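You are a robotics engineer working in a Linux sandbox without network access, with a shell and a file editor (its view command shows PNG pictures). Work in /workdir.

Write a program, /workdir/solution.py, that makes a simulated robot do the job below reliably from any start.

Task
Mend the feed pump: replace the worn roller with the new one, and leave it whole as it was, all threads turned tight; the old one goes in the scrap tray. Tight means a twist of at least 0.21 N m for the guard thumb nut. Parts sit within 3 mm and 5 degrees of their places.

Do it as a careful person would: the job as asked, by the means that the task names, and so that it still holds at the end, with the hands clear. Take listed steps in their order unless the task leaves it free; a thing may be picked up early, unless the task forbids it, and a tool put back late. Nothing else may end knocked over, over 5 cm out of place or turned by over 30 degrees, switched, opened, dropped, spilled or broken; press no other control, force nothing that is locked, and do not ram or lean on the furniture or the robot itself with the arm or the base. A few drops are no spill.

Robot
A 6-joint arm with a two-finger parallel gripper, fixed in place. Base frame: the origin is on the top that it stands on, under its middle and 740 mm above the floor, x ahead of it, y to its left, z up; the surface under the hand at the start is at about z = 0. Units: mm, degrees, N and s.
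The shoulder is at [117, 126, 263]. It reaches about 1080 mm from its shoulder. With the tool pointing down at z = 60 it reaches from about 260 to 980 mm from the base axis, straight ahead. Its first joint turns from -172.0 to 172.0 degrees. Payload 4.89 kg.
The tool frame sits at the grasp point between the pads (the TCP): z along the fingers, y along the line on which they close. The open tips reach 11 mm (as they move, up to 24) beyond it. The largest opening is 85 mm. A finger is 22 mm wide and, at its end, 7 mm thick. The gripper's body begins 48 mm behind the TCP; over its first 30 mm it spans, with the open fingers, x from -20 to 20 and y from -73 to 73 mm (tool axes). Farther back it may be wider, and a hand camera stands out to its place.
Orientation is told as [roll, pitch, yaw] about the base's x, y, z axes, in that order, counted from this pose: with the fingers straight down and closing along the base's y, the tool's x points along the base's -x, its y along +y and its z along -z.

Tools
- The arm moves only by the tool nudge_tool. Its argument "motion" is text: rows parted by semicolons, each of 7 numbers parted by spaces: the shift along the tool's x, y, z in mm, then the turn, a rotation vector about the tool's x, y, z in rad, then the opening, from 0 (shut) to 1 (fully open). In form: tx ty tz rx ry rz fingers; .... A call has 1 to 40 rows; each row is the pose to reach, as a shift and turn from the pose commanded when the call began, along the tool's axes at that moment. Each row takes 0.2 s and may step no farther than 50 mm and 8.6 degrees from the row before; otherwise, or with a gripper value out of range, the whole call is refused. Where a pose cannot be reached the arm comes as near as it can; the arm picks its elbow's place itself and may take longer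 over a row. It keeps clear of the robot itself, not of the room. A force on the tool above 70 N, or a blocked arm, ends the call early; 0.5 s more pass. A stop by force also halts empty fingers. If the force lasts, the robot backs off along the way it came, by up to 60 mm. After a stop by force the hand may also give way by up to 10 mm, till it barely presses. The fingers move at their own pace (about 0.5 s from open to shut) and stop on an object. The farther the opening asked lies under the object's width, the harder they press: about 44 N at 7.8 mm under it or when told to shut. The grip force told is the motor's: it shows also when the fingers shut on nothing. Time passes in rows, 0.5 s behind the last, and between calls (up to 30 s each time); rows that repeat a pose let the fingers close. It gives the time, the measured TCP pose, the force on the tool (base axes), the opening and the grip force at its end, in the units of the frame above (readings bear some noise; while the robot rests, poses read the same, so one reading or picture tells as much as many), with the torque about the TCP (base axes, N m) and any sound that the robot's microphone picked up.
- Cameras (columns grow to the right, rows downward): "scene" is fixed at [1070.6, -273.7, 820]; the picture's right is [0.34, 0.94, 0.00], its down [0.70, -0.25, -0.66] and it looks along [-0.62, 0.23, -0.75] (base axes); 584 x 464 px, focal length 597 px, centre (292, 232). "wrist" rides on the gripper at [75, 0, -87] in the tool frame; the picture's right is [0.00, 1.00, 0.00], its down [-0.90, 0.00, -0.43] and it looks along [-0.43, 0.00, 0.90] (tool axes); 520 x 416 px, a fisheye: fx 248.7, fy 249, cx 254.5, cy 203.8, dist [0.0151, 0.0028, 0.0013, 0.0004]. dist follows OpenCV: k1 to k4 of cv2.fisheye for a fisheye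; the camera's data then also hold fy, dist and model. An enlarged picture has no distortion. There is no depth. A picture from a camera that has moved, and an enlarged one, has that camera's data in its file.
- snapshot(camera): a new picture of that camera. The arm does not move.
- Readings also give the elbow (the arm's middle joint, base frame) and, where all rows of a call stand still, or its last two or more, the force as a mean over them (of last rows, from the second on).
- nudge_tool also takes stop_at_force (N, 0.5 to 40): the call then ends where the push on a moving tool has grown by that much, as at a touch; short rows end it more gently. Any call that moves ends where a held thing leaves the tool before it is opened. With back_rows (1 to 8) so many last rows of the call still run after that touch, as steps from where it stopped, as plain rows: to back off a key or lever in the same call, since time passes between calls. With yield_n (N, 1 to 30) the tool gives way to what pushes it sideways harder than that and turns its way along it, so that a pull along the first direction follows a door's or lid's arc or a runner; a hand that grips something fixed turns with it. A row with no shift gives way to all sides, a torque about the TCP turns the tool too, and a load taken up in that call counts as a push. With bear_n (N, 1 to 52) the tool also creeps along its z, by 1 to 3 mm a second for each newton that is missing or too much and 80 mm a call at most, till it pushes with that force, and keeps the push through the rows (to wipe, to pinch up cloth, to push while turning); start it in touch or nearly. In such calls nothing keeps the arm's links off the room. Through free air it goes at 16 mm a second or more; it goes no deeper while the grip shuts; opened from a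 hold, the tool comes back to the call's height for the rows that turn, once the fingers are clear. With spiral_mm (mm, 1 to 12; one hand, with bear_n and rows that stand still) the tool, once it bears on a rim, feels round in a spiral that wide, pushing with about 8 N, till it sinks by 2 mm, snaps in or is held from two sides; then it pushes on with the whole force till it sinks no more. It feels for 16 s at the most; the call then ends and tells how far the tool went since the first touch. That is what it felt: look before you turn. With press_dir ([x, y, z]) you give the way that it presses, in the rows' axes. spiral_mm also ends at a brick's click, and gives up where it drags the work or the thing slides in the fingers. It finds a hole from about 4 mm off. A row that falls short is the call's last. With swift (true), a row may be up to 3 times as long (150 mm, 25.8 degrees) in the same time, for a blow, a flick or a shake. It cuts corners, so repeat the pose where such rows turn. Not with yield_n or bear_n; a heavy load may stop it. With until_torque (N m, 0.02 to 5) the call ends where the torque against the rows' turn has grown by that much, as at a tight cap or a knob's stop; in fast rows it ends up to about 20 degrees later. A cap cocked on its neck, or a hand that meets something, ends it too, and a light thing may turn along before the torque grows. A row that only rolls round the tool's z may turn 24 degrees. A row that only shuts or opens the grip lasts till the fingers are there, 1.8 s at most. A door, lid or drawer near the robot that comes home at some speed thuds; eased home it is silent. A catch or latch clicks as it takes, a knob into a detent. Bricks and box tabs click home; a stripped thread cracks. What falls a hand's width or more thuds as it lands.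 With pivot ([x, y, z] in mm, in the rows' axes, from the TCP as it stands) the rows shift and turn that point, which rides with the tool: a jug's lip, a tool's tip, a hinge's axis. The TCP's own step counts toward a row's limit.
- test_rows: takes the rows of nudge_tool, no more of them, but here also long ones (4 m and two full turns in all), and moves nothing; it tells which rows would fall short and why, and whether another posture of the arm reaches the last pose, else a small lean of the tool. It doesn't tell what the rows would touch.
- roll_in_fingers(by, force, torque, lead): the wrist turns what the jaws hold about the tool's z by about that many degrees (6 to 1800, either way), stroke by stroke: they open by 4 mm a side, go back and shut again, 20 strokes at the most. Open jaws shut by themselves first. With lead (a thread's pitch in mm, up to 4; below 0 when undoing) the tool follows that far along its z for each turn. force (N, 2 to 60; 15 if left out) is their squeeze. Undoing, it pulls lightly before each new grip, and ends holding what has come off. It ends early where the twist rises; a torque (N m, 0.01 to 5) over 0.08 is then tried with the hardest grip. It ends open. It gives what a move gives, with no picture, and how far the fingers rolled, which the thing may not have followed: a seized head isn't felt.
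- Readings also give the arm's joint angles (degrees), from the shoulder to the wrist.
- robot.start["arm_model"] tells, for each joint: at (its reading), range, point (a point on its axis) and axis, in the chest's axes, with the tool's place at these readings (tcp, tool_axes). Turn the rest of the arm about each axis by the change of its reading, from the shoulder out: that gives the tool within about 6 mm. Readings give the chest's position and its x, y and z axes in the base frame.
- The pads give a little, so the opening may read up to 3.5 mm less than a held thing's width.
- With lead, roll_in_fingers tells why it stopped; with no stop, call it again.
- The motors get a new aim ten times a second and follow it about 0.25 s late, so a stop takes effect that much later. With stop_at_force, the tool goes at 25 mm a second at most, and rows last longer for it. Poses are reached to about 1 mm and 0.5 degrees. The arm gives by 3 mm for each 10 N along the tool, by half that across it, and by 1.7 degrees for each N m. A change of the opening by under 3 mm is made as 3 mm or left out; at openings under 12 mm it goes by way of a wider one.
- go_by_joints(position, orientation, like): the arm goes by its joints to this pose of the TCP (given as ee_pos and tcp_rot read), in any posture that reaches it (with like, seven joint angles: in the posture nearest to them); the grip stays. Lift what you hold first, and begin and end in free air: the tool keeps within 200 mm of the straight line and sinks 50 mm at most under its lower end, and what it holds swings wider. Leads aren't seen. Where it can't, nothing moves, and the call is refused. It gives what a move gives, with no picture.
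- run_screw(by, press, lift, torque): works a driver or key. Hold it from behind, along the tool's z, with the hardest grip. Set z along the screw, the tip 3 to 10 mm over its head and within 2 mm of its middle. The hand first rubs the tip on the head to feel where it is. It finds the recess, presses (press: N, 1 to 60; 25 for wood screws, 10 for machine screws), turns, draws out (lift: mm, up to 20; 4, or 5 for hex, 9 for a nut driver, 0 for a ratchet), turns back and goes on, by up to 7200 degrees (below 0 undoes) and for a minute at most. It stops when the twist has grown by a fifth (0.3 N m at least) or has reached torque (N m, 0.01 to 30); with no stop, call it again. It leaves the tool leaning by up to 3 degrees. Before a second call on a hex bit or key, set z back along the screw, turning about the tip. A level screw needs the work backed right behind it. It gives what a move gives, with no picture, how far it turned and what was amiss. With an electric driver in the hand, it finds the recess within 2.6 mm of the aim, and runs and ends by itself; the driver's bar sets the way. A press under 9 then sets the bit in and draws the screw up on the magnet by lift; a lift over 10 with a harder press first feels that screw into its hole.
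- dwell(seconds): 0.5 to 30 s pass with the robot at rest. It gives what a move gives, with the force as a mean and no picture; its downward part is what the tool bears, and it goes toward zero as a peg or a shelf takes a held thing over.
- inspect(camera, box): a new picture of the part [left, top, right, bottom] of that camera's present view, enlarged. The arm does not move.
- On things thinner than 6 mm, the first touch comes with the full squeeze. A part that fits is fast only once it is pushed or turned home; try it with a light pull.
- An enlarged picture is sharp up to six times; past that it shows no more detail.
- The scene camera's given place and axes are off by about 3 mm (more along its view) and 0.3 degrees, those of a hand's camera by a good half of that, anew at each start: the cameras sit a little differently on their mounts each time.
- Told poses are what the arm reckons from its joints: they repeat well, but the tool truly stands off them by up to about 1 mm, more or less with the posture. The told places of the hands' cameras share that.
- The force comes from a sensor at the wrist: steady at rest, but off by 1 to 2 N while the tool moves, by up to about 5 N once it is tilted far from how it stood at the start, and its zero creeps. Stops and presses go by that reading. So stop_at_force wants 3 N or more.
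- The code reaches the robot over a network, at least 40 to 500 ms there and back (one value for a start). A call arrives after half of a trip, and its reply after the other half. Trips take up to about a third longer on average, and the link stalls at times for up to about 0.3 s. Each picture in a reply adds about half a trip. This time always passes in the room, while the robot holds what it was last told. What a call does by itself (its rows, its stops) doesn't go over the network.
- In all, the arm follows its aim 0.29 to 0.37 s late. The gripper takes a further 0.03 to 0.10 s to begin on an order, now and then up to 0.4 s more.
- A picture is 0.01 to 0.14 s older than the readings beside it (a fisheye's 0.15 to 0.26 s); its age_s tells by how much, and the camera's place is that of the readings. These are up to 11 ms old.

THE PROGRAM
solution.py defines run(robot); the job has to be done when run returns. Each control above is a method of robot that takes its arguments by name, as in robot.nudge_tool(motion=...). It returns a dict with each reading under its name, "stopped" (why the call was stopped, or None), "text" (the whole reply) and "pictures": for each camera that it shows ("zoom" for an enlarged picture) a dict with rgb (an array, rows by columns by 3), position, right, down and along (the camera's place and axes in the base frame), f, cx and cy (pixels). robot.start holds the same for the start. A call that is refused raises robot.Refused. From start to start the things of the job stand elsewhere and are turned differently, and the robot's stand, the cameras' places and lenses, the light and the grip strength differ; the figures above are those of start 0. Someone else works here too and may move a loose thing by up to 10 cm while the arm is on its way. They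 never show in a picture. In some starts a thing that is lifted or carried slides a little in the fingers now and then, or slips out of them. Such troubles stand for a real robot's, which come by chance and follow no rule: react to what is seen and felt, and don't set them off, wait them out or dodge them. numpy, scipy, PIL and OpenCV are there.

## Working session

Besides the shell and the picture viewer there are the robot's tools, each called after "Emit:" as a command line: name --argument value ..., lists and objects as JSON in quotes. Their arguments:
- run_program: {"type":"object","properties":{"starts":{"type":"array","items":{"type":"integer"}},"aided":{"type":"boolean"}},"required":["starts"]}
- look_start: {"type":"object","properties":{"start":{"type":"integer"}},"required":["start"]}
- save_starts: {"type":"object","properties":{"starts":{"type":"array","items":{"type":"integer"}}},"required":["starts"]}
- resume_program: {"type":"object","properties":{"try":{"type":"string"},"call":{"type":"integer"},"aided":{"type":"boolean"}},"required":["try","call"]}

Start 0 reads:
clock: 0.0
ee_pos: [480.1, -42.2, 368.9]
tcp_rot: [0.0, -0.1, -0.1]
contact_force: [0.0, 0.0, 0.2]
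ft_torque: [-0.01, -0.01, 0.01]
gripper_width: 85.3
grip_force: 0.1
joint angles: [-24.3, -11.7, 0.0, 111.8, 100.2, 90.0, -24.1]
elbow: [-16.0, 42.0, 679.0]
chest position: [-0.0, 0.2, 262.9]
chest axes: [[1.0, 0.0, 0.0], [0.0, 1.0, 0.0], [0.0, 0.0, 1.0]]
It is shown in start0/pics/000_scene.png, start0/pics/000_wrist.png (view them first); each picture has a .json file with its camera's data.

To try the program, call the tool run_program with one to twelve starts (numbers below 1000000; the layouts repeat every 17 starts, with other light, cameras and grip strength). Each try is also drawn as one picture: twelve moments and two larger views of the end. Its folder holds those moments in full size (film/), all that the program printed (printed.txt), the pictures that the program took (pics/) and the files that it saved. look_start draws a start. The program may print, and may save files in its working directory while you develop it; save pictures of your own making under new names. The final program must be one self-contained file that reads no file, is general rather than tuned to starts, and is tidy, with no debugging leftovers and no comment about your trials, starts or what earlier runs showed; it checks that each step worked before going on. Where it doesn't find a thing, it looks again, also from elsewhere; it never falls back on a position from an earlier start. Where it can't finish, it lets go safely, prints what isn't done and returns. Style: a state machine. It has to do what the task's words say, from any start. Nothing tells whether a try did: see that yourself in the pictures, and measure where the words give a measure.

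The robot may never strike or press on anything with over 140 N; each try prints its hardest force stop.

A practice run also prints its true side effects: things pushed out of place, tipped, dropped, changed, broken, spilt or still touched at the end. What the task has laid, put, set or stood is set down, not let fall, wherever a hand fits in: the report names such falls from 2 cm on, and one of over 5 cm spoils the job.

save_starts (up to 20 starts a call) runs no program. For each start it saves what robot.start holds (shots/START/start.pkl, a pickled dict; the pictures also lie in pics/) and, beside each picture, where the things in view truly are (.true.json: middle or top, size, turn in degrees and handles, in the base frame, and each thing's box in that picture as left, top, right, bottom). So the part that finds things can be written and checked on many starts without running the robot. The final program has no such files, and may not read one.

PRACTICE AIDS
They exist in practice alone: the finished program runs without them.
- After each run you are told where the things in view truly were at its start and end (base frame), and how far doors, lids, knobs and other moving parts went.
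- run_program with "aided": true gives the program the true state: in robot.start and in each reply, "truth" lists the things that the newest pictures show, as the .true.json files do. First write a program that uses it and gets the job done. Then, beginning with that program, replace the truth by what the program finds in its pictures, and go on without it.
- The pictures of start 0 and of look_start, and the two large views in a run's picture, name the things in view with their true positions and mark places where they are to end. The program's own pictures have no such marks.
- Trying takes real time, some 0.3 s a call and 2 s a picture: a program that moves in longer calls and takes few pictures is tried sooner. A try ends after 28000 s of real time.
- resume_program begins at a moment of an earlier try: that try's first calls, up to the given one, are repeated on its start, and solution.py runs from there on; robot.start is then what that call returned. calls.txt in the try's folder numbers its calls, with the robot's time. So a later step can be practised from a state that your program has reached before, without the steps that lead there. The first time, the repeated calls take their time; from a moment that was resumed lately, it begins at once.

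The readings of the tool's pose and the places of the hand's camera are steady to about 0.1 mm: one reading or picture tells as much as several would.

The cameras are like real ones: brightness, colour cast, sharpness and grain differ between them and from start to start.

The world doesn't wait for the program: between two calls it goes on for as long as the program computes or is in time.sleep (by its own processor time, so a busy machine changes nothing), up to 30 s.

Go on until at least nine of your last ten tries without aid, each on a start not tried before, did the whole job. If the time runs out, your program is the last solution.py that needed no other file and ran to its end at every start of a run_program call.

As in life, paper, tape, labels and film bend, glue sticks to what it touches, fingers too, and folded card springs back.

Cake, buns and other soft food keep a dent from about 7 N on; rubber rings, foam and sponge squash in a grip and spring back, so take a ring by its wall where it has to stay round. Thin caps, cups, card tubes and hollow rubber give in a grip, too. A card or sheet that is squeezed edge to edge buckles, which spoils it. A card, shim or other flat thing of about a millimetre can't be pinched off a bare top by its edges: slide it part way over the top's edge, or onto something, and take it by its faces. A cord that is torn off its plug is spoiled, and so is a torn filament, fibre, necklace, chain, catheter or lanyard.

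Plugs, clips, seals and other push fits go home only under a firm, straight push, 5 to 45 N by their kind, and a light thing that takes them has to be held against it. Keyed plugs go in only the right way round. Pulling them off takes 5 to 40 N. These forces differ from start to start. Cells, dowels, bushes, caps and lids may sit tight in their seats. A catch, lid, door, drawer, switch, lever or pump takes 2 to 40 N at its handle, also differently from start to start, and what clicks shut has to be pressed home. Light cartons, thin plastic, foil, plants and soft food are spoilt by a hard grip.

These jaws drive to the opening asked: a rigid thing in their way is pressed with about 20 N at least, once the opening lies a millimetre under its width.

```bash
cd /workdir; ls -laR . | head -50; cat start0/pics/*.json; nproc; free -g; python3 -c "import cv2, numpy, scipy; print(cv2.__version__, numpy.__version__, scipy.__version__)"; pip list 2>/dev/null
```

```text
.:
total 16
drwxr-xr-x  4 agent agent 4096 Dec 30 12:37 .
drwxr-xr-x 22 root  root  4096 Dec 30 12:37 ..
drwxr-xr-x  2 agent agent 4096 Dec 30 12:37 pics
drwxr-xr-x  3 agent agent 4096 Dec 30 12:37 start0

./pics:
total 8
drwxr-xr-x 2 agent agent 4096 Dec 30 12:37 .
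drwxr-xr-x 4 agent agent 4096 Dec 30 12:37 ..

./start0:
total 12
drwxr-xr-x 3 agent agent 4096 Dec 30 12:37 .
drwxr-xr-x 4 agent agent 4096 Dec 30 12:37 ..
drwxr-xr-x 2 agent agent 4096 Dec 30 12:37 pics

./start0/pics:
total 708
drwxr-xr-x 2 agent agent   4096 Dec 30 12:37 .
drwxr-xr-x 3 agent agent   4096 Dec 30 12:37 ..
-rw-r--r-- 1 agent agent    192 Jan  1  1970 000_scene.json
-rw-r--r-- 1 agent agent 412965 Jan  1  1970 000_scene.png
-rw-r--r-- 1 agent agent    269 Jan  1  1970 000_wrist.json
-rw-r--r-- 1 agent agent 292692 Jan  1  1970 000_wrist.png
{"position": [1070.6, -273.7, 820.0], "right": [0.3411, 0.94, 0.0], "down": [0.7024, -0.2549, -0.6646], "along": [-0.6248, 0.2267, -0.7472], "f": 596.6, "cx": 292.0, "cy": 232.0, "age_s": 0.1}{"position": [404.4, -43.5, 454.8], "right": [0.0028, 1.0, -0.0004], "down": [0.9018, -0.0024, 0.4322], "along": [0.4322, -0.0016, -0.9018], "f": 248.7, "cx": 254.5, "cy": 203.8, "fy": 249.0, "dist": [0.0151, 0.0028, 0.0013, 0.0004], "model": "fisheye", "age_s": 0.191}2
               total        used        free      shared  buff/cache   available
Mem:               3           0           3           0           0           3
Swap:              0           0           0
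4.12.0 2.3.5 1.16.1
```

View /workdir/start0/pics/000_scene.png

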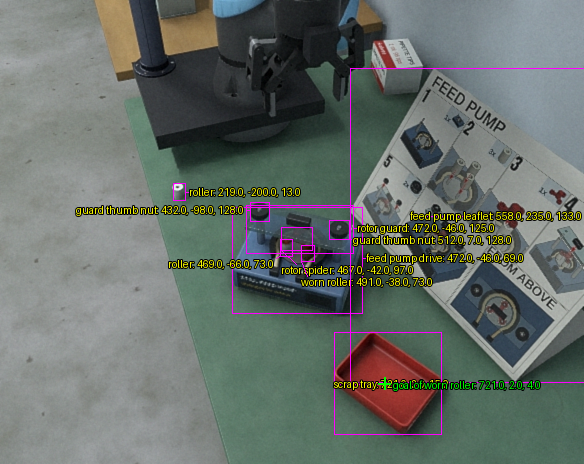

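View /workdir/start0/pics/000_wrist.png

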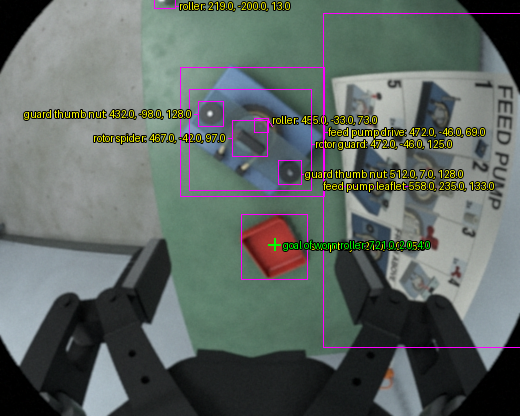

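Emit:
save_starts --starts '[0,1,2,3,4,5,6,7,8,9,10,11,12,13,14,15,16]'

```text
shots/0: start.pkl, pics/000_scene.true.json, pics/000_wrist.true.json
shots/1: start.pkl, pics/000_scene.true.json, pics/000_wrist.true.json
shots/2: start.pkl, pics/000_scene.true.json, pics/000_wrist.true.json
shots/3: start.pkl, pics/000_scene.true.json, pics/000_wrist.true.json
shots/4: start.pkl, pics/000_scene.true.json, pics/000_wrist.true.json
shots/5: start.pkl, pics/000_scene.true.json, pics/000_wrist.true.json
shots/6: start.pkl, pics/000_scene.true.json, pics/000_wrist.true.json
shots/7: start.pkl, pics/000_scene.true.json, pics/000_wrist.true.json
shots/8: start.pkl, pics/000_scene.true.json, pics/000_wrist.true.json
shots/9: start.pkl, pics/000_scene.true.json, pics/000_wrist.true.json
shots/10: start.pkl, pics/000_scene.true.json, pics/000_wrist.true.json
shots/11: start.pkl, pics/000_scene.true.json, pics/000_wrist.true.json
shots/12: start.pkl, pics/000_scene.true.json, pics/000_wrist.true.json
shots/13: start.pkl, pics/000_scene.true.json, pics/000_wrist.true.json
shots/14: start.pkl, pics/000_scene.true.json, pics/000_wrist.true.json
shots/15: start.pkl, pics/000_scene.true.json, pics/000_wrist.true.json
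shots/16: start.pkl, pics/000_scene.true.json, pics/000_wrist.true.json
```

```bash
cd /workdir; ls -R shots/0; cat shots/0/pics/000_scene.true.json; echo; cat shots/0/pics/000_wrist.true.json; python3 -c "
import pickle
s=pickle.load(open('shots/0/start.pkl','rb'))
for k,v in s.items():
    if k=='pictures':
        for c,p in v.items():
            print(c,{a:(b if a!='rgb' else b.shape) for a,b in p.items()})
    else: print(k,repr(v))
"
```

```text
shots/0:
pics
start.pkl

shots/0/pics:
000_scene.json
000_scene.png
000_scene.true.json
000_wrist.json
000_wrist.png
000_wrist.true.json
{"time_s": 0.0, "things": [{"name": "feed pump drive", "centre": [472.0, -46.0, 69.0], "size": [190.0, 140.0, 137.0], "yaw": 53.0, "tilt": 0, "foot_top_z": [0.0, 137.0], "box": [232, 207, 362, 313]}, {"name": "roller", "centre": [455.0, -33.0, 73.0], "size": [20.0, 20.0, 26.0], "yaw": 53.0, "tilt": 0, "foot_top_z": [60.0, 86.0]}, {"name": "roller", "centre": [469.0, -66.0, 73.0], "size": [20.0, 20.0, 26.0], "yaw": 53.0, "tilt": 0, "foot_top_z": [60.0, 86.0], "box": [280, 239, 292, 256]}, {"name": "roller", "centre": [219.0, -200.0, 13.0], "size": [20.0, 20.0, 26.0], "yaw": 17.0, "tilt": 0, "foot_top_z": [0.0, 26.0], "box": [173, 183, 185, 200]}, {"name": "rotor spider", "centre": [467.0, -42.0, 97.0], "size": [52.0, 47.0, 22.0], "yaw": 53.0, "tilt": 0, "foot_top_z": [86.0, 108.0], "box": [281, 227, 312, 250]}, {"name": "rotor guard", "centre": [472.0, -46.0, 125.0], "size": [164.0, 58.0, 25.0], "yaw": 53.0, "tilt": 0, "foot_top_z": [112.0, 137.0], "box": [246, 205, 353, 253]}, {"name": "guard thumb nut", "centre": [432.0, -98.0, 128.0], "size": [30.0, 30.0, 16.0], "yaw": 53.0, "tilt": 0, "foot_top_z": [120.0, 136.0], "box": [250, 202, 269, 221]}, {"name": "guard thumb nut", "centre": [512.0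, 7.0, 128.0], "size": [30.0, 30.0, 16.0], "yaw": 53.0, "tilt": 0, "foot_top_z": [120.0, 136.0], "box": [329, 220, 349, 239]}, {"name": "worn roller", "centre": [491.0, -38.0, 73.0], "size": [20.0, 20.0, 26.0], "yaw": 53.0, "tilt": 0, "foot_top_z": [60.0, 86.0], "box": [301, 245, 314, 261]}, {"name": "scrap tray inside", "top": [721.0, 2.0, 4.0], "size": [120.0, 90.0], "yaw": -151.0}, {"name": "feed pump leaflet", "centre": [558.0, 235.0, 133.0], "size": [420.0, 193.0, 265.0], "yaw": 13.0, "tilt": 0, "foot_top_z": [0.0, 265.0], "box": [350, 68, 584, 382]}, {"name": "scrap tray", "centre": [721.0, 2.0, 15.0], "size": [130.0, 100.0, 30.0], "yaw": -151.0, "tilt": 0, "foot_top_z": [0.0, 30.0], "box": [334, 332, 441, 434]}]}
{"time_s": 0.0, "things": [{"name": "feed pump drive", "centre": [472.0, -46.0, 69.0], "size": [190.0, 140.0, 137.0], "yaw": 53.0, "tilt": 0, "foot_top_z": [0.0, 137.0], "box": [180, 67, 324, 196]}, {"name": "roller", "centre": [455.0, -33.0, 73.0], "size": [20.0, 20.0, 26.0], "yaw": 53.0, "tilt": 0, "foot_top_z": [60.0, 86.0], "box": [254, 118, 268, 132]}, {"name": "roller", "centre": [469.0, -66.0, 73.0], "size": [20.0, 20.0, 26.0], "yaw": 53.0, "tilt": 0, "foot_top_z": [60.0, 86.0]}, {"name": "roller", "centre": [219.0, -200.0, 13.0], "size": [20.0, 20.0, 26.0], "yaw": 17.0, "tilt": 0, "foot_top_z": [0.0, 26.0], "box": [154, -11, 175, 8]}, {"name": "rotor spider", "centre": [467.0, -42.0, 97.0], "size": [52.0, 47.0, 22.0], "yaw": 53.0, "tilt": 0, "foot_top_z": [86.0, 108.0], "box": [232, 120, 267, 156]}, {"name": "rotor guard", "centre": [472.0, -46.0, 125.0], "size": [164.0, 58.0, 25.0], "yaw": 53.0, "tilt": 0, "foot_top_z": [112.0, 137.0], "box": [189, 89, 311, 190]}, {"name": "guard thumb nut", "centre": [432.0, -98.0, 128.0], "size": [30.0, 30.0, 16.0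], "yaw": 53.0, "tilt": 0, "foot_top_z": [120.0, 136.0], "box": [198, 101, 223, 126]}, {"name": "guard thumb nut", "centre": [512.0, 7.0, 128.0], "size": [30.0, 30.0, 16.0], "yaw": 53.0, "tilt": 0, "foot_top_z": [120.0, 136.0], "box": [278, 160, 301, 184]}, {"name": "worn roller", "centre": [491.0, -38.0, 73.0], "size": [20.0, 20.0, 26.0], "yaw": 53.0, "tilt": 0, "foot_top_z": [60.0, 86.0]}, {"name": "scrap tray inside", "top": [721.0, 2.0, 4.0], "size": [120.0, 90.0], "yaw": -151.0}, {"name": "feed pump leaflet", "centre": [558.0, 235.0, 133.0], "size": [420.0, 193.0, 265.0], "yaw": 13.0, "tilt": 0, "foot_top_z": [0.0, 265.0], "box": [323, 13, 527, 347]}, {"name": "scrap tray", "centre": [721.0, 2.0, 15.0], "size": [130.0, 100.0, 30.0], "yaw": -151.0, "tilt": 0, "foot_top_z": [0.0, 30.0], "box": [241, 214, 307, 279]}]}stopped None
text 'clock: 0.0\nee_pos: [480.1, -42.2, 368.9]\ntcp_rot: [0.0, -0.1, -0.1]\ncontact_force: [0.0, 0.0, 0.2]\nft_torque: [-0.01, -0.01, 0.01]\ngripper_width: 85.3\ngrip_force: 0.1\njoint angles: [-24.3, -11.7, 0.0, 111.8, 100.2, 90.0, -24.1]\nelbow: [-16.0, 42.0, 679.0]\nchest position: [-0.0, 0.2, 262.9]\nchest axes: [[1.0, 0.0, 0.0], [0.0, 1.0, 0.0], [0.0, 0.0, 1.0]]'
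clock 0.0
ee_pos [480.1, -42.2, 368.9]
tcp_rot [0.0, -0.1, -0.1]
contact_force [0.0, 0.0, 0.2]
ft_torque [-0.01, -0.01, 0.01]
gripper_width 85.3
grip_force 0.1
joint angles [-24.3, -11.7, 0.0, 111.8, 100.2, 90.0, -24.1]
elbow [-16.0, 42.0, 679.0]
chest position [-0.0, 0.2, 262.9]
chest axes [[1.0, 0.0, 0.0], [0.0, 1.0, 0.0], [0.0, 0.0, 1.0]]
scene {'position': array([1070.6, -273.7,  820. ]), 'right': array([0.3411, 0.94  , 0.    ]), 'down': array([ 0.7024, -0.2549, -0.6646]), 'along': array([-0.6248,  0.2267, -0.7472]), 'f': 596.6, 'cx': 292.0, 'cy': 232.0, 'age_s': 0.1, 'rgb': (464, 584, 3)}
wrist {'position': array([404.4, -43.5, 454.8]), 'right': array([ 2.8e-03,  1.0e+00, -4.0e-04]), 'down': array([ 0.9018, -0.0024,  0.4322]), 'along': array([ 0.4322, -0.0016, -0.9018]), 'f': 248.7, 'cx': 254.5, 'cy': 203.8, 'fy': 249.0, 'dist': array([0.0151, 0.0028, 0.0013, 0.0004]), 'model': 'fisheye', 'age_s': 0.191, 'rgb': (416, 520, 3)}
arm_model {'at': [-24.27, -11.71, 0.0, 111.76, 100.19, 89.97, -24.14], 'range': [[-170.0, 170.0], [-95.0, 112.0], [0.0, 0.0], [2.0, 164.0], [-66.0, 273.0], [-170.0, 170.0], [-175.0, 175.0]], 'point': [[60.0, 0.0, 0.0], [116.7, 125.8, 0.0], [116.7, 125.8, 0.0], [-15.7, 41.8, 416.2], [336.1, -116.8, 347.8], [388.3, -1.1, 347.8], [479.7, -42.2, 248.0]], 'axis': [[0.0, 0.0, 1.0], [0.4111, 0.9116, 0.0], [0.0, 0.0, 0.0], [0.4111, 0.9116, 0.0], [-0.4111, -0.9116, 0.0], [-0.9116, 0.4111, -0.0025], [0.0025, -0.0005, -1.0]], 'slides': [False, False, False, False, False, False, False], 'tcp': [480.1, -42.3, 106.0], 'tool_axes': [[-1.0, 0.0024, -0.0025], [0.0024, 1.0, -0.0005], [0.0025, -0.0005, -1.0]]}
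```

```bash
cd /workdir; python3 -c "
from PIL import Image
import pickle
for nm,rng in (('a',range(0,9)),('b',range(9,17))):
    W=Image.new('RGB',(584*3,464*3))
    for k,i in enumerate(rng):
        s=pickle.load(open(f'shots/{i}/start.pkl','rb'))
        W.paste(Image.fromarray(s['pictures']['scene']['rgb']),(584*(k%3),464*(k//3)))
    W.save(f'/tmp/m_{nm}.png')
"
```

```text
(no output)
```

View /tmp/m_a.png

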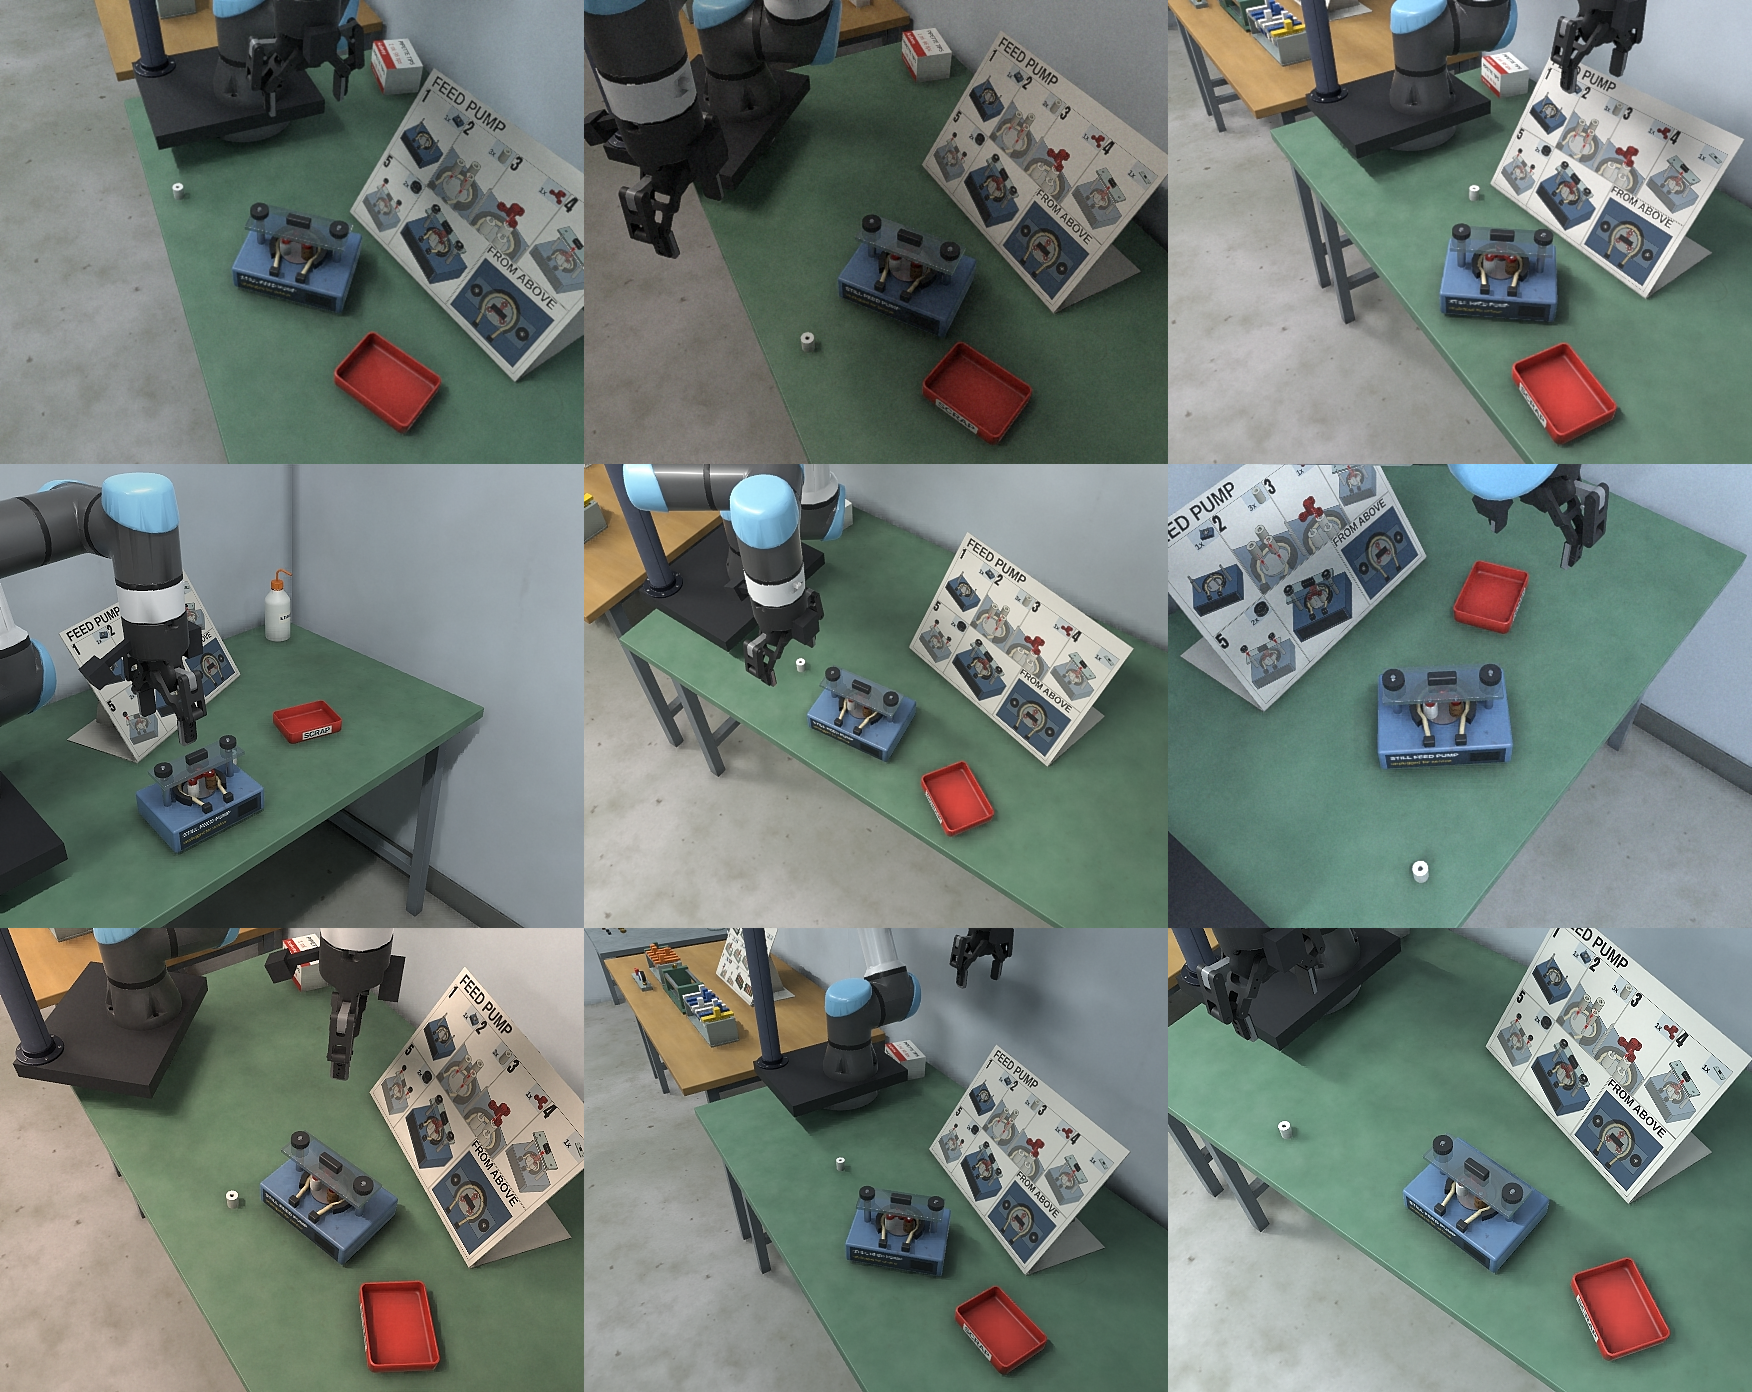

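View /tmp/m_b.png

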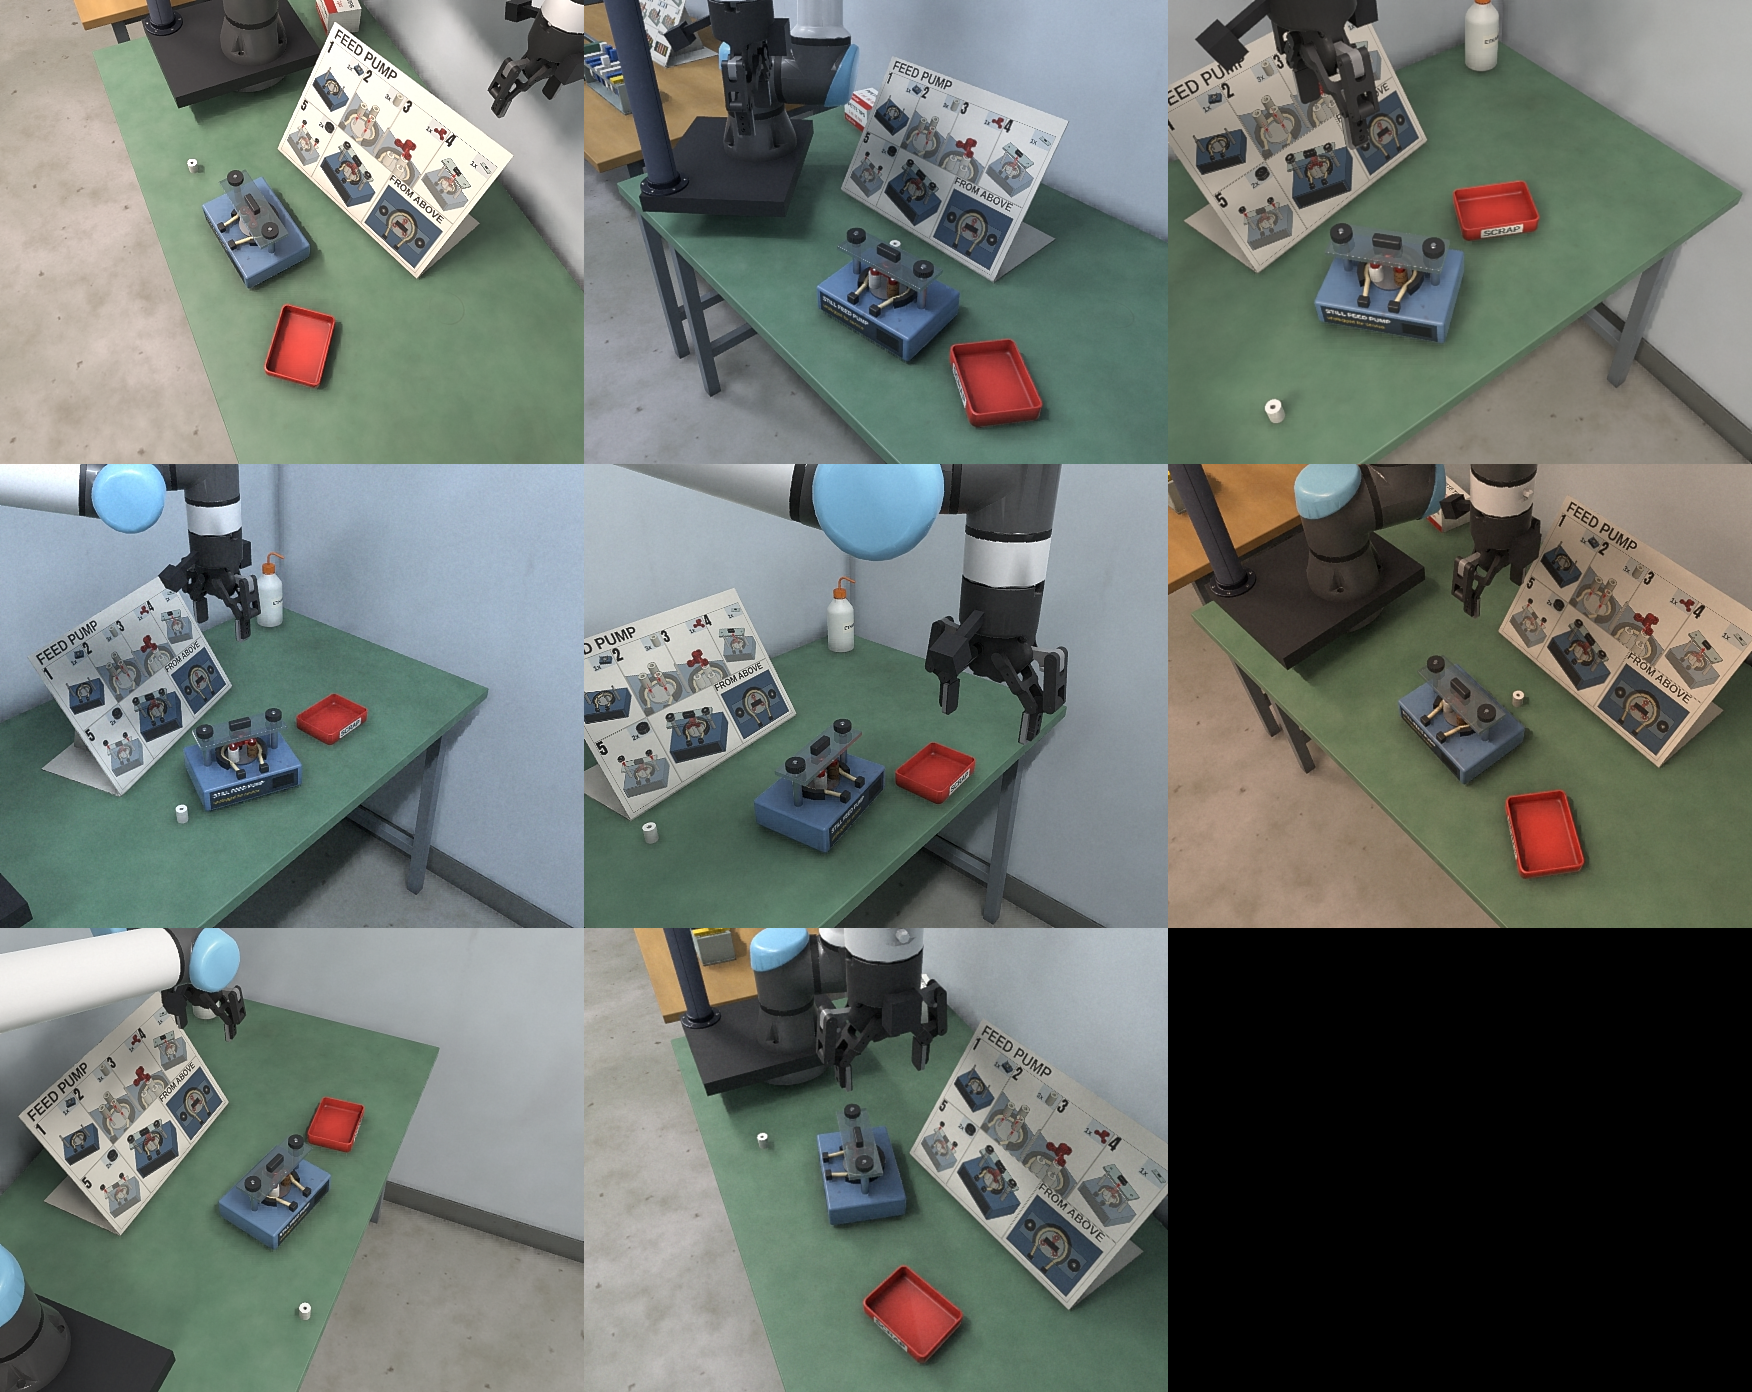

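```bash
cd /workdir; python3 -c "
import json,pickle
import numpy as np
for i in range(17):
    t=json.load(open(f'shots/{i}/pics/000_scene.true.json'))['things']
    t2=json.load(open(f'shots/{i}/pics/000_wrist.true.json'))['things']
    s=pickle.load(open(f'shots/{i}/start.pkl','rb'))
    print('--',i,s['ee_pos'],s['tcp_rot'],s['pictures']['scene']['position'], s['chest position'])
    d=[x for x in t if x['name']=='feed pump drive'][0]
    c=np.array(d['centre']);a=np.radians(d['yaw'])
    R=np.array([[np.cos(a),np.sin(a),0],[-np.sin(a),np.cos(a),0],[0,0,1]])
    for x in t:
        if 'centre' in x:
            p=R@(np.array(x['centre'])-[c[0],c[1],0])
            print('   ',x['name'],x['centre'],x['size'],x['yaw'],'loc',p.round(0))
" > /tmp/truth.txt; head -40 /tmp/truth.txt; grep -E "^--|drive|worn" /tmp/truth.txt
```

```text
-- 0 [480.1, -42.2, 368.9] [0.0, -0.1, -0.1] [1070.6 -273.7  820. ] [-0.0, 0.2, 262.9]
    feed pump drive [472.0, -46.0, 69.0] [190.0, 140.0, 137.0] 53.0 loc [ 0.  0. 69.]
    roller [455.0, -33.0, 73.0] [20.0, 20.0, 26.0] 53.0 loc [ 0. 21. 73.]
    roller [469.0, -66.0, 73.0] [20.0, 20.0, 26.0] 53.0 loc [-18. -10.  73.]
    roller [219.0, -200.0, 13.0] [20.0, 20.0, 26.0] 17.0 loc [-275.  109.   13.]
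    rotor spider [467.0, -42.0, 97.0] [52.0, 47.0, 22.0] 53.0 loc [ 0.  6. 97.]
    rotor guard [472.0, -46.0, 125.0] [164.0, 58.0, 25.0] 53.0 loc [  0.   0. 125.]
    guard thumb nut [432.0, -98.0, 128.0] [30.0, 30.0, 16.0] 53.0 loc [-66.   1. 128.]
    guard thumb nut [512.0, 7.0, 128.0] [30.0, 30.0, 16.0] 53.0 loc [ 66.  -0. 128.]
    worn roller [491.0, -38.0, 73.0] [20.0, 20.0, 26.0] 53.0 loc [ 18. -10.  73.]
    feed pump leaflet [558.0, 235.0, 133.0] [420.0, 193.0, 265.0] 13.0 loc [276. 100. 133.]
    scrap tray [721.0, 2.0, 15.0] [130.0, 100.0, 30.0] -151.0 loc [ 188. -170.   15.]
-- 1 [321.3, -531.8, 354.8] [0.0, -0.1, 0.1] [ 658.9 -908.4  822.1] [-0.1, -0.1, 263.2]
    feed pump drive [499.0, -277.0, 69.0] [190.0, 140.0, 137.0] -7.0 loc [ 0.  0. 69.]
    roller [501.0, -257.0, 73.0] [20.0, 20.0, 26.0] -7.0 loc [-0. 20. 73.]
    roller [480.0, -286.0, 73.0] [20.0, 20.0, 26.0] -7.0 loc [-18. -11.  73.]
    roller [387.0, -437.0, 13.0] [20.0, 20.0, 26.0] 141.0 loc [ -92. -172.   13.]
    rotor spider [500.0, -272.0, 97.0] [52.0, 47.0, 22.0] -7.0 loc [ 0.  5. 97.]
    rotor guard [499.0, -277.0, 125.0] [164.0, 58.0, 25.0] -7.0 loc [  0.   0. 125.]
    guard thumb nut [433.0, -269.0, 128.0] [30.0, 30.0, 16.0] -7.0 loc [-66.  -0. 128.]
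    guard thumb nut [564.0, -286.0, 128.0] [30.0, 30.0, 16.0] -7.0 loc [ 66.  -1. 128.]
    worn roller [516.0, -290.0, 73.0] [20.0, 20.0, 26.0] -7.0 loc [ 18. -11.  73.]
-- 2 [585.8, -17.6, 373.0] [0.1, 0.0, 0.1] [1106.7 -588.4  728.5] [0.1, -0.0, 262.9]
    feed pump drive [570.0, -153.0, 69.0] [190.0, 140.0, 137.0] 50.0 loc [ 0.  0. 69.]
    roller [554.0, -139.0, 73.0] [20.0, 20.0, 26.0] 50.0 loc [ 0. 21. 73.]
    roller [567.0, -173.0, 73.0] [20.0, 20.0, 26.0] 50.0 loc [-17. -11.  73.]
    roller [326.0, -37.0, 13.0] [20.0, 20.0, 26.0] 36.0 loc [-68. 261.  13.]
    rotor spider [566.0, -149.0, 97.0] [52.0, 47.0, 22.0] 50.0 loc [ 0.  6. 97.]
    rotor guard [570.0, -153.0, 125.0] [164.0, 58.0, 25.0] 50.0 loc [  0.   0. 125.]
    guard thumb nut [528.0, -203.0, 128.0] [30.0, 30.0, 16.0] 50.0 loc [-65.   0. 128.]
    guard thumb nut [612.0, -102.0, 128.0] [30.0, 30.0, 16.0] 50.0 loc [ 66.   1. 128.]
    worn roller [590.0, -145.0, 73.0] [20.0, 20.0, 26.0] 50.0 loc [ 19. -10.  73.]
    feed pump leaflet [512.0, 127.0, 133.0] [420.0, 193.0, 265.0] 4.0 loc [177. 224. 133.]
-- 3 [261.8, -373.3, 348.0] [0.0, 0.0, 0.0] [ -86.6 -982.   787.3] [0.1, 0.0, 263.0]
    feed pump drive [410.0, -203.0, 69.0] [190.0, 140.0, 137.0] -4.0 loc [ 0.  0. 69.]
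    roller [411.0, -182.0, 73.0] [20.0, 20.0, 26.0] -4.0 loc [-0. 21. 73.]
    roller [391.0, -212.0, 73.0] [20.0, 20.0, 26.0] -4.0 loc [-18. -10.  73.]
    roller [548.0, -118.0, 13.0] [20.0, 20.0, 26.0] 121.0 loc [132.  94.  13.]
    rotor spider [410.0, -197.0, 97.0] [52.0, 47.0, 22.0] -4.0 loc [-0.  6. 97.]
    rotor guard [410.0, -203.0, 125.0] [164.0, 58.0, 25.0] -4.0 loc [  0.   0. 125.]
-- 0 [480.1, -42.2, 368.9] [0.0, -0.1, -0.1] [1070.6 -273.7  820. ] [-0.0, 0.2, 262.9]
    feed pump drive [472.0, -46.0, 69.0] [190.0, 140.0, 137.0] 53.0 loc [ 0.  0. 69.]
    worn roller [491.0, -38.0, 73.0] [20.0, 20.0, 26.0] 53.0 loc [ 18. -10.  73.]
-- 1 [321.3, -531.8, 354.8] [0.0, -0.1, 0.1] [ 658.9 -908.4  822.1] [-0.1, -0.1, 263.2]
    feed pump drive [499.0, -277.0, 69.0] [190.0, 140.0, 137.0] -7.0 loc [ 0.  0. 69.]
    worn roller [516.0, -290.0, 73.0] [20.0, 20.0, 26.0] -7.0 loc [ 18. -11.  73.]
-- 2 [585.8, -17.6, 373.0] [0.1, 0.0, 0.1] [1106.7 -588.4  728.5] [0.1, -0.0, 262.9]
    feed pump drive [570.0, -153.0, 69.0] [190.0, 140.0, 137.0] 50.0 loc [ 0.  0. 69.]
    worn roller [590.0, -145.0, 73.0] [20.0, 20.0, 26.0] 50.0 loc [ 19. -10.  73.]
-- 3 [261.8, -373.3, 348.0] [0.0, 0.0, 0.0] [ -86.6 -982.   787.3] [0.1, 0.0, 263.0]
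    feed pump drive [410.0, -203.0, 69.0] [190.0, 140.0, 137.0] -4.0 loc [ 0.  0. 69.]
    worn roller [427.0, -214.0, 73.0] [20.0, 20.0, 26.0] -4.0 loc [ 18. -10.  73.]
-- 4 [474.6, -340.0, 405.3] [0.0, 0.0, 0.0] [ 924.8 -757.3 1154.4] [-0.1, 0.0, 263.1]
    feed pump drive [472.0, -157.0, 69.0] [190.0, 140.0, 137.0] 8.0 loc [ 0.  0. 69.]
    worn roller [492.0, -165.0, 73.0] [20.0, 20.0, 26.0] 8.0 loc [ 19. -11.  73.]
-- 5 [599.0, -220.0, 358.4] [-0.1, 0.0, 0.1] [ 131.1 -491.1  827.5] [0.0, -0.1, 263.1]
    feed pump drive [520.0, -151.0, 69.0] [190.0, 140.0, 137.0] -48.0 loc [ 0.  0. 69.]
    worn roller [524.0, -171.0, 73.0] [20.0, 20.0, 26.0] -48.0 loc [ 18. -10.  73.]
-- 6 [518.4, -364.8, 384.9] [0.0, 0.0, 0.0] [ 578.6 -940.8  868.7] [-0.0, 0.2, 262.9]
    feed pump drive [508.0, -342.0, 69.0] [190.0, 140.0, 137.0] -31.0 loc [ 0.  0. 69.]
    worn roller [519.0, -361.0, 73.0] [20.0, 20.0, 26.0] -31.0 loc [ 19. -11.  73.]
-- 7 [355.5, 155.6, 411.9] [0.0, 0.0, 0.0] [1148.  -591.6  790.4] [0.0, 0.1, 262.9]
    feed pump drive [588.0, -188.0, 69.0] [190.0, 140.0, 137.0] 46.0 loc [ 0.  0. 69.]
    worn roller [608.0, -182.0, 73.0] [20.0, 20.0, 26.0] 46.0 loc [ 18. -10.  73.]
-- 8 [408.1, -356.0, 421.9] [-0.1, 0.0, 0.0] [ 890.4 -664.6  915.7] [-0.1, -0.0, 263.0]
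    feed pump drive [608.0, -243.0, 69.0] [190.0, 140.0, 137.0] -3.0 loc [ 0.  0. 69.]
    worn roller [625.0, -255.0, 73.0] [20.0, 20.0, 26.0] -3.0 loc [ 18. -11.  73.]
-- 9 [612.2, 235.4, 353.6] [0.0, 0.0, 0.1] [ 985.6 -308.1  940.2] [-0.1, 0.1, 263.1]
    feed pump drive [484.0, -169.0, 69.0] [190.0, 140.0, 137.0] 7.0 loc [ 0.  0. 69.]
    worn roller [503.0, -177.0, 73.0] [20.0, 20.0, 26.0] 7.0 loc [ 18. -10.  73.]
-- 10 [172.0, -403.8, 361.7] [0.0, 0.0, 0.0] [  379.2 -1122.8   697.9] [0.0, -0.1, 263.0]
    feed pump drive [350.0, -388.0, 69.0] [190.0, 140.0, 137.0] -36.0 loc [ 0.  0. 69.]
    worn roller [359.0, -407.0, 73.0] [20.0, 20.0, 26.0] -36.0 loc [ 18. -10.  73.]
-- 11 [478.5, -115.0, 403.7] [0.0, 0.0, 0.0] [ 274.6 -583.9  758.5] [-0.0, 0.1, 263.0]
    feed pump drive [547.0, -63.0, 69.0] [190.0, 140.0, 137.0] -50.0 loc [ 0.  0. 69.]
    worn roller [551.0, -84.0, 73.0] [20.0, 20.0, 26.0] -50.0 loc [ 19. -10.  73.]
-- 12 [544.8, -194.0, 365.9] [-0.1, -0.1, 0.1] [ -23.9 -859.1  796.5] [0.1, -0.2, 263.2]
    feed pump drive [605.0, -157.0, 69.0] [190.0, 140.0, 137.0] -24.0 loc [ 0.  0. 69.]
    worn roller [617.0, -174.0, 73.0] [20.0, 20.0, 26.0] -24.0 loc [ 18. -11.  73.]
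-- 13 [498.1, -398.7, 327.4] [-0.1, 0.0, 0.2] [  38.9 -634.6  616.1] [-0.1, 0.1, 263.0]
    feed pump drive [552.0, -83.0, 69.0] [190.0, 140.0, 137.0] 11.0 loc [ 0.  0. 69.]
    worn roller [571.0, -90.0, 73.0] [20.0, 20.0, 26.0] 11.0 loc [ 17. -10.  73.]
-- 14 [458.7, -6.9, 327.5] [-0.1, 0.0, 0.2] [ 837.4 -454.3  877.7] [-0.1, -0.0, 263.0]
    feed pump drive [437.0, -54.0, 69.0] [190.0, 140.0, 137.0] -6.0 loc [ 0.  0. 69.]
    worn roller [454.0, -66.0, 73.0] [20.0, 20.0, 26.0] -6.0 loc [ 18. -10.  73.]
-- 15 [601.4, -65.0, 357.2] [0.0, 0.0, 0.0] [-178.7 -551.2 1038. ] [0.1, 0.0, 262.9]
    feed pump drive [544.0, -217.0, 69.0] [190.0, 140.0, 137.0] -14.0 loc [ 0.  0. 69.]
    worn roller [559.0, -231.0, 73.0] [20.0, 20.0, 26.0] -14.0 loc [ 18. -10.  73.]
-- 16 [617.7, -33.8, 418.2] [0.0, 0.1, 0.0] [1068.9 -243.9  814.5] [-0.0, 0.1, 263.0]
    feed pump drive [442.0, 1.0, 69.0] [190.0, 140.0, 137.0] -14.0 loc [ 0.  0. 69.]
    worn roller [457.0, -13.0, 73.0] [20.0, 20.0, 26.0] -14.0 loc [ 18. -10.  73.]
```

```bash
mkdir -p /workdir/dev; cd /workdir; cat > dev/base.py <<'EOF'
import math
import numpy as np
import cv2
from scipy.spatial.transform import Rotation as Rot

DOWN = np.diag([-1.0, 1.0, -1.0])

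def rot_of(rpy):
    return Rot.from_euler('xyz', rpy, degrees=True).as_matrix() @ DOWN

def rz(a):
    return Rot.from_euler('z', a, degrees=True).as_matrix()

class Arm:
    def __init__(s, robot):
        s.r = robot
        s.last = robot.start
        s.p = np.array(s.last['ee_pos'], float)
        s.R = rot_of(s.last['tcp_rot'])
        s.g = min(1.0, s.last['gripper_width'] / 85)
    def sync(s):
        s.p = np.array(s.last['ee_pos'], float)
        s.R = rot_of(s.last['tcp_rot'])
    def show(s, tag=''):
        l = s.last
        print(tag, 't', l['clock'], 'p', l['ee_pos'], 'r', l['tcp_rot'], 'F', l['contact_force'], 'T', l['ft_torque'], 'w', l['gripper_width'], 'gf', l['grip_force'], 'j6', l['joint angles'][-1], 'stop', l['stopped'], 'cmd', s.p.round(1))
    def go(s, p=None, R=None, g=None, step=40, hold=0, **kw):
        p = s.p if p is None else np.array(p, float)
        R = s.R if R is None else R
        g = s.g if g is None else g
        while True:
            d = s.R.T @ (p - s.p)
            w = Rot.from_matrix(s.R.T @ R).as_rotvec()
            n = max(1, math.ceil(np.linalg.norm(d) / step), math.ceil(np.degrees(np.linalg.norm(w)) / 8.0))
            m = min(n, 40 - hold)
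            rows = [list(d * k / n) + list(w * k / n) + [g] for k in range(1, m + 1)]
            rows += [rows[-1]] * hold
            s.last = s.r.nudge_tool(motion='; '.join(' '.join('%.4f' % v for v in r) for r in rows), **kw)
            s.g = g
            if s.last['stopped']:
                s.sync()
                return s.last
            s.p = s.p + s.R @ d * m / n
            s.R = s.R @ Rot.from_rotvec(w * m / n).as_matrix()
            if m == n:
                return s.last
EOF
cat dev/base.py > solution.py; cat >> solution.py <<'EOF'

def run(robot):
    a = Arm(robot)
    T = robot.start['truth']
    print(T)
    T = T['things'] if isinstance(T, dict) else T
    d = [t for t in T if t['name'] == 'feed pump drive'][0]
    c = np.array(d['centre']); c[2] = 0
    yaw = d['yaw']
    robot.inspect(camera='scene', box=[320, 50, 584, 310])
    robot.inspect(camera='scene', box=[240, 200, 400, 330])
    r = a.go(c + [0, 0, 300]); print(r['text']); print(r.keys(), r['pictures'].keys())
    for dy in (90, 0, -90):
        a.go(c + [0, 0, 200], rot_of([0, 0, yaw + dy])); a.show()
        robot.snapshot(camera='wrist')
        r = robot.inspect(camera='wrist', box=[150, 100, 370, 290])
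    print(r['text'], {k: v for k, v in r['pictures']['zoom'].items() if k != 'rgb'})
    L = [t for t in T if t['name'] == 'feed pump leaflet'][0]
    lc = np.array(L['centre']); ly = L['yaw']
    a.go(c + [0, 0, 300])
    for dx in (-120, 0, 120):
        a.go(lc + rz(ly) @ [dx, -140, 150], rot_of([0, -20, ly + 90])); a.show()
        robot.inspect(camera='wrist', box=[130, 60, 390, 300])
EOF
```

```text
(no output)
```

Emit:
run_program --starts '[1]' --aided true

```text
start 1: the program crashed; ended at 17 s after 12 calls; force stops 0; side effects: none; picture: runs/002_start1/film.png
truly, at the start (base frame, mm): feed pump drive middle [499.0, -277.0, 69.0], turned -7.0 degrees; roller middle [501.0, -257.0, 73.0], turned -7.0 degrees; roller middle [480.0, -286.0, 73.0], turned -7.0 degrees; roller middle [387.0, -437.0, 13.0], turned 141.0 degrees; rotor spider middle [500.0, -272.0, 97.0], turned -7.0 degrees; rotor guard middle [499.0, -277.0, 125.0], turned -7.0 degrees; guard thumb nut middle [433.0, -269.0, 128.0], turned -7.0 degrees; guard thumb nut middle [564.0, -286.0, 128.0], turned -7.0 degrees; worn roller middle [516.0, -290.0, 73.0], turned -7.0 degrees; scrap tray inside top [652.0, -436.0, 4.0], turned -21.0 degrees
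truly, at the end (base frame, mm): feed pump drive middle [499.0, -277.0, 69.0], turned -7.0 degrees; roller middle [501.0, -257.0, 73.0], turned -7.0 degrees; roller middle [480.0, -286.0, 73.0], turned -7.0 degrees; roller middle [387.0, -437.0, 13.0], turned 141.0 degrees; rotor spider middle [500.0, -272.0, 97.0], turned -7.0 degrees; rotor guard middle [499.0, -277.0, 125.0], turned -7.0 degrees; guard thumb nut middle [433.0, -269.0, 128.0], turned -7.0 degrees; guard thumb nut middle [564.0, -286.0, 128.0], turned -7.0 degrees; worn roller middle [516.0, -290.0, 73.0], turned -7.0 degrees; scrap tray inside top [652.0, -436.0, 4.0], turned -21.0 degrees; scrap tray middle [652.0, -436.0, 15.0], turned -21.0 degrees; feed pump leaflet middle [653.0, -34.0, 133.0], turned -43.0 degrees
ard', 'centre': [499.0, -277.0, 125.0], 'size': [164.0, 58.0, 25.0], 'yaw': -7.0, 'tilt': 0, 'foot_top_z': [112.0, 137.0]}, {'name': 'guard thumb nut', 'centre': [433.0, -269.0, 128.0], 'size': [30.0, 30.0, 16.0], 'yaw': -7.0, 'tilt': 0, 'foot_top_z': [120.0, 136.0]}, {'name': 'guard thumb nut', 'centre': [564.0, -286.0, 128.0], 'size': [30.0, 30.0, 16.0], 'yaw': -7.0, 'tilt': 0, 'foot_top_z': [120.0, 136.0]}, {'name': 'worn roller', 'centre': [516.0, -290.0, 73.0], 'size': [20.0, 20.0, 26.0], 'yaw': -7.0, 'tilt': 0, 'foot_top_z': [60.0, 86.0]}, {'name': 'scrap tray inside', 'top': [652.0, -436.0, 4.0], 'size': [120.0, 90.0], 'yaw': -21.0}]
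clock: 3.5
ee_pos: [499.1, -277.1, 300.5]
tcp_rot: [0.0, 0.0, 0.1]
contact_force: [0.1, -0.8, 0.7]
ft_torque: [0.12, 0.0, 0.0]
gripper_width: 85.0
grip_force: 0.1
joint angles: [-47.2, 4.9, 0.0, 106.6, 111.6, 90.0, -47.3]
elbow: [90.1, -22.1, 686.0]
joints allow a turn about the tool's z of: [220.0, -120.0]
chest position: [-0.1, -0.1, 263.2]
chest axes: [[1.0, 0.0001, 0.0], [-0.0001, 1.0, 0.0], [0.0, 0.0, 1.0]]
dict_keys(['stopped', 'text', 'clock', 'ee_pos', 'tcp_rot', 'contact_force', 'ft_torque', 'gripper_width', 'grip_force', 'joint angles', 'elbow', "joints allow a turn about the tool's z of", 'chest position', 'chest axes', 'truth', 'pictures']) dict_keys([])
 t 6.8 p [498.8, -277.2, 200.2] r [0.1, 0.1, 83.0] F [0.2, -0.3, 0.9] T [0.05, 0.03, 0.01] w 85.0 gf 0.1 j6 -130.1 stop None cmd [ 499. -277.  200.]
 t 11.4 p [498.7, -277.2, 200.0] r [0.2, 0.0, -6.9] F [0.0, 0.1, 1.2] T [0.0, -0.01, 0.01] w 85.0 gf 0.1 j6 -40.4 stop None cmd [ 499. -277.  200.]
 t 15.9 p [498.8, -277.3, 199.8] r [0.2, 0.2, -96.9] F [0.1, -0.4, 1.1] T [0.06, 0.01, 0.02] w 85.0 gf 0.1 j6 49.5 stop None cmd [ 499. -277.  200.]
2.08 times; it has an f, cx and cy of its own {'position': array([ 506.2, -202.9,  286.3]), 'right': array([ 0.9928, -0.1199,  0.0026]), 'down': array([-0.1095, -0.8973,  0.4275]), 'along': array([-0.0489, -0.4247, -0.904 ]), 'f': 517.2, 'cx': 244.9, 'cy': 282.8, 'age_s': 0.207}
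Traceback (most recent call last):
  File "solution.py", line 64, in run
    L = [t for t in T if t['name'] == 'feed pump leaflet'][0]
        ~~~~~~~~~~~~~~~~~~~~~~~~~~~~~~~~~~~~~~~~~~~~~~~~~~^^^
IndexError: list index out of range
```

```bash
cd /workdir; ls -R runs/002_start1; cat runs/002_start1/calls.txt | cut -c1-200; cat > dev/mont.py <<'EOF'
import sys
from PIL import Image, ImageDraw
import os
def mont(files, out, cols=3, scale=1.0):
    ims=[Image.open(f).convert('RGB') for f in files]
    ims=[i.resize((int(i.width*scale),int(i.height*scale)),Image.LANCZOS) for i in ims]
    w=max(i.width for i in ims);h=max(i.height for i in ims)
    rows=(len(ims)+cols-1)//cols
    W=Image.new('RGB',(w*cols,h*rows))
    d=ImageDraw.Draw(W)
    for k,i in enumerate(ims):
        W.paste(i,(w*(k%cols),h*(k//cols)))
        d.text((w*(k%cols)+3,h*(k//cols)+3),'/'.join(files[k].split('/')[-3:]),fill=(255,255,0))
    W.save(out)
if __name__=='__main__':
    mont(sys.argv[4:],sys.argv[1],int(sys.argv[2]),float(sys.argv[3]))
EOF
python3 dev/mont.py /tmp/m.png 3 1 $(ls runs/002_start1/pics/*.png | tail -n +3)
```

```text
runs/002_start1:
calls.txt
film
film.png
pics
printed.txt
solution.py

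runs/002_start1/film:
00_0s.png
01_0s.png
02_7s.png
03_7s.png
04_7s.png
05_12s.png
06_12s.png
07_17s.png
08_17s.png
09_17s.png
10_17s.png
11_17s.png

runs/002_start1/pics:
000_scene.json
000_scene.png
000_wrist.json
000_wrist.png
001_zoom.json
001_zoom.png
002_zoom.json
002_zoom.png
006_wrist.json
006_wrist.png
007_zoom.json
007_zoom.png
009_wrist.json
009_wrist.png
011_zoom.json
011_zoom.png
013_wrist.json
013_wrist.png
014_zoom.json
014_zoom.png
1 0.2 s inspect
2 0.7 s inspect
3 3.5 s nudge_tool
4 6.8 s nudge_tool
5 7.2 s snapshot
6 7.8 s inspect
7 11.4 s nudge_tool
8 11.8 s snapshot
9 12.3 s inspect
10 15.9 s nudge_tool
11 16.3 s snapshot
12 16.8 s inspect
```

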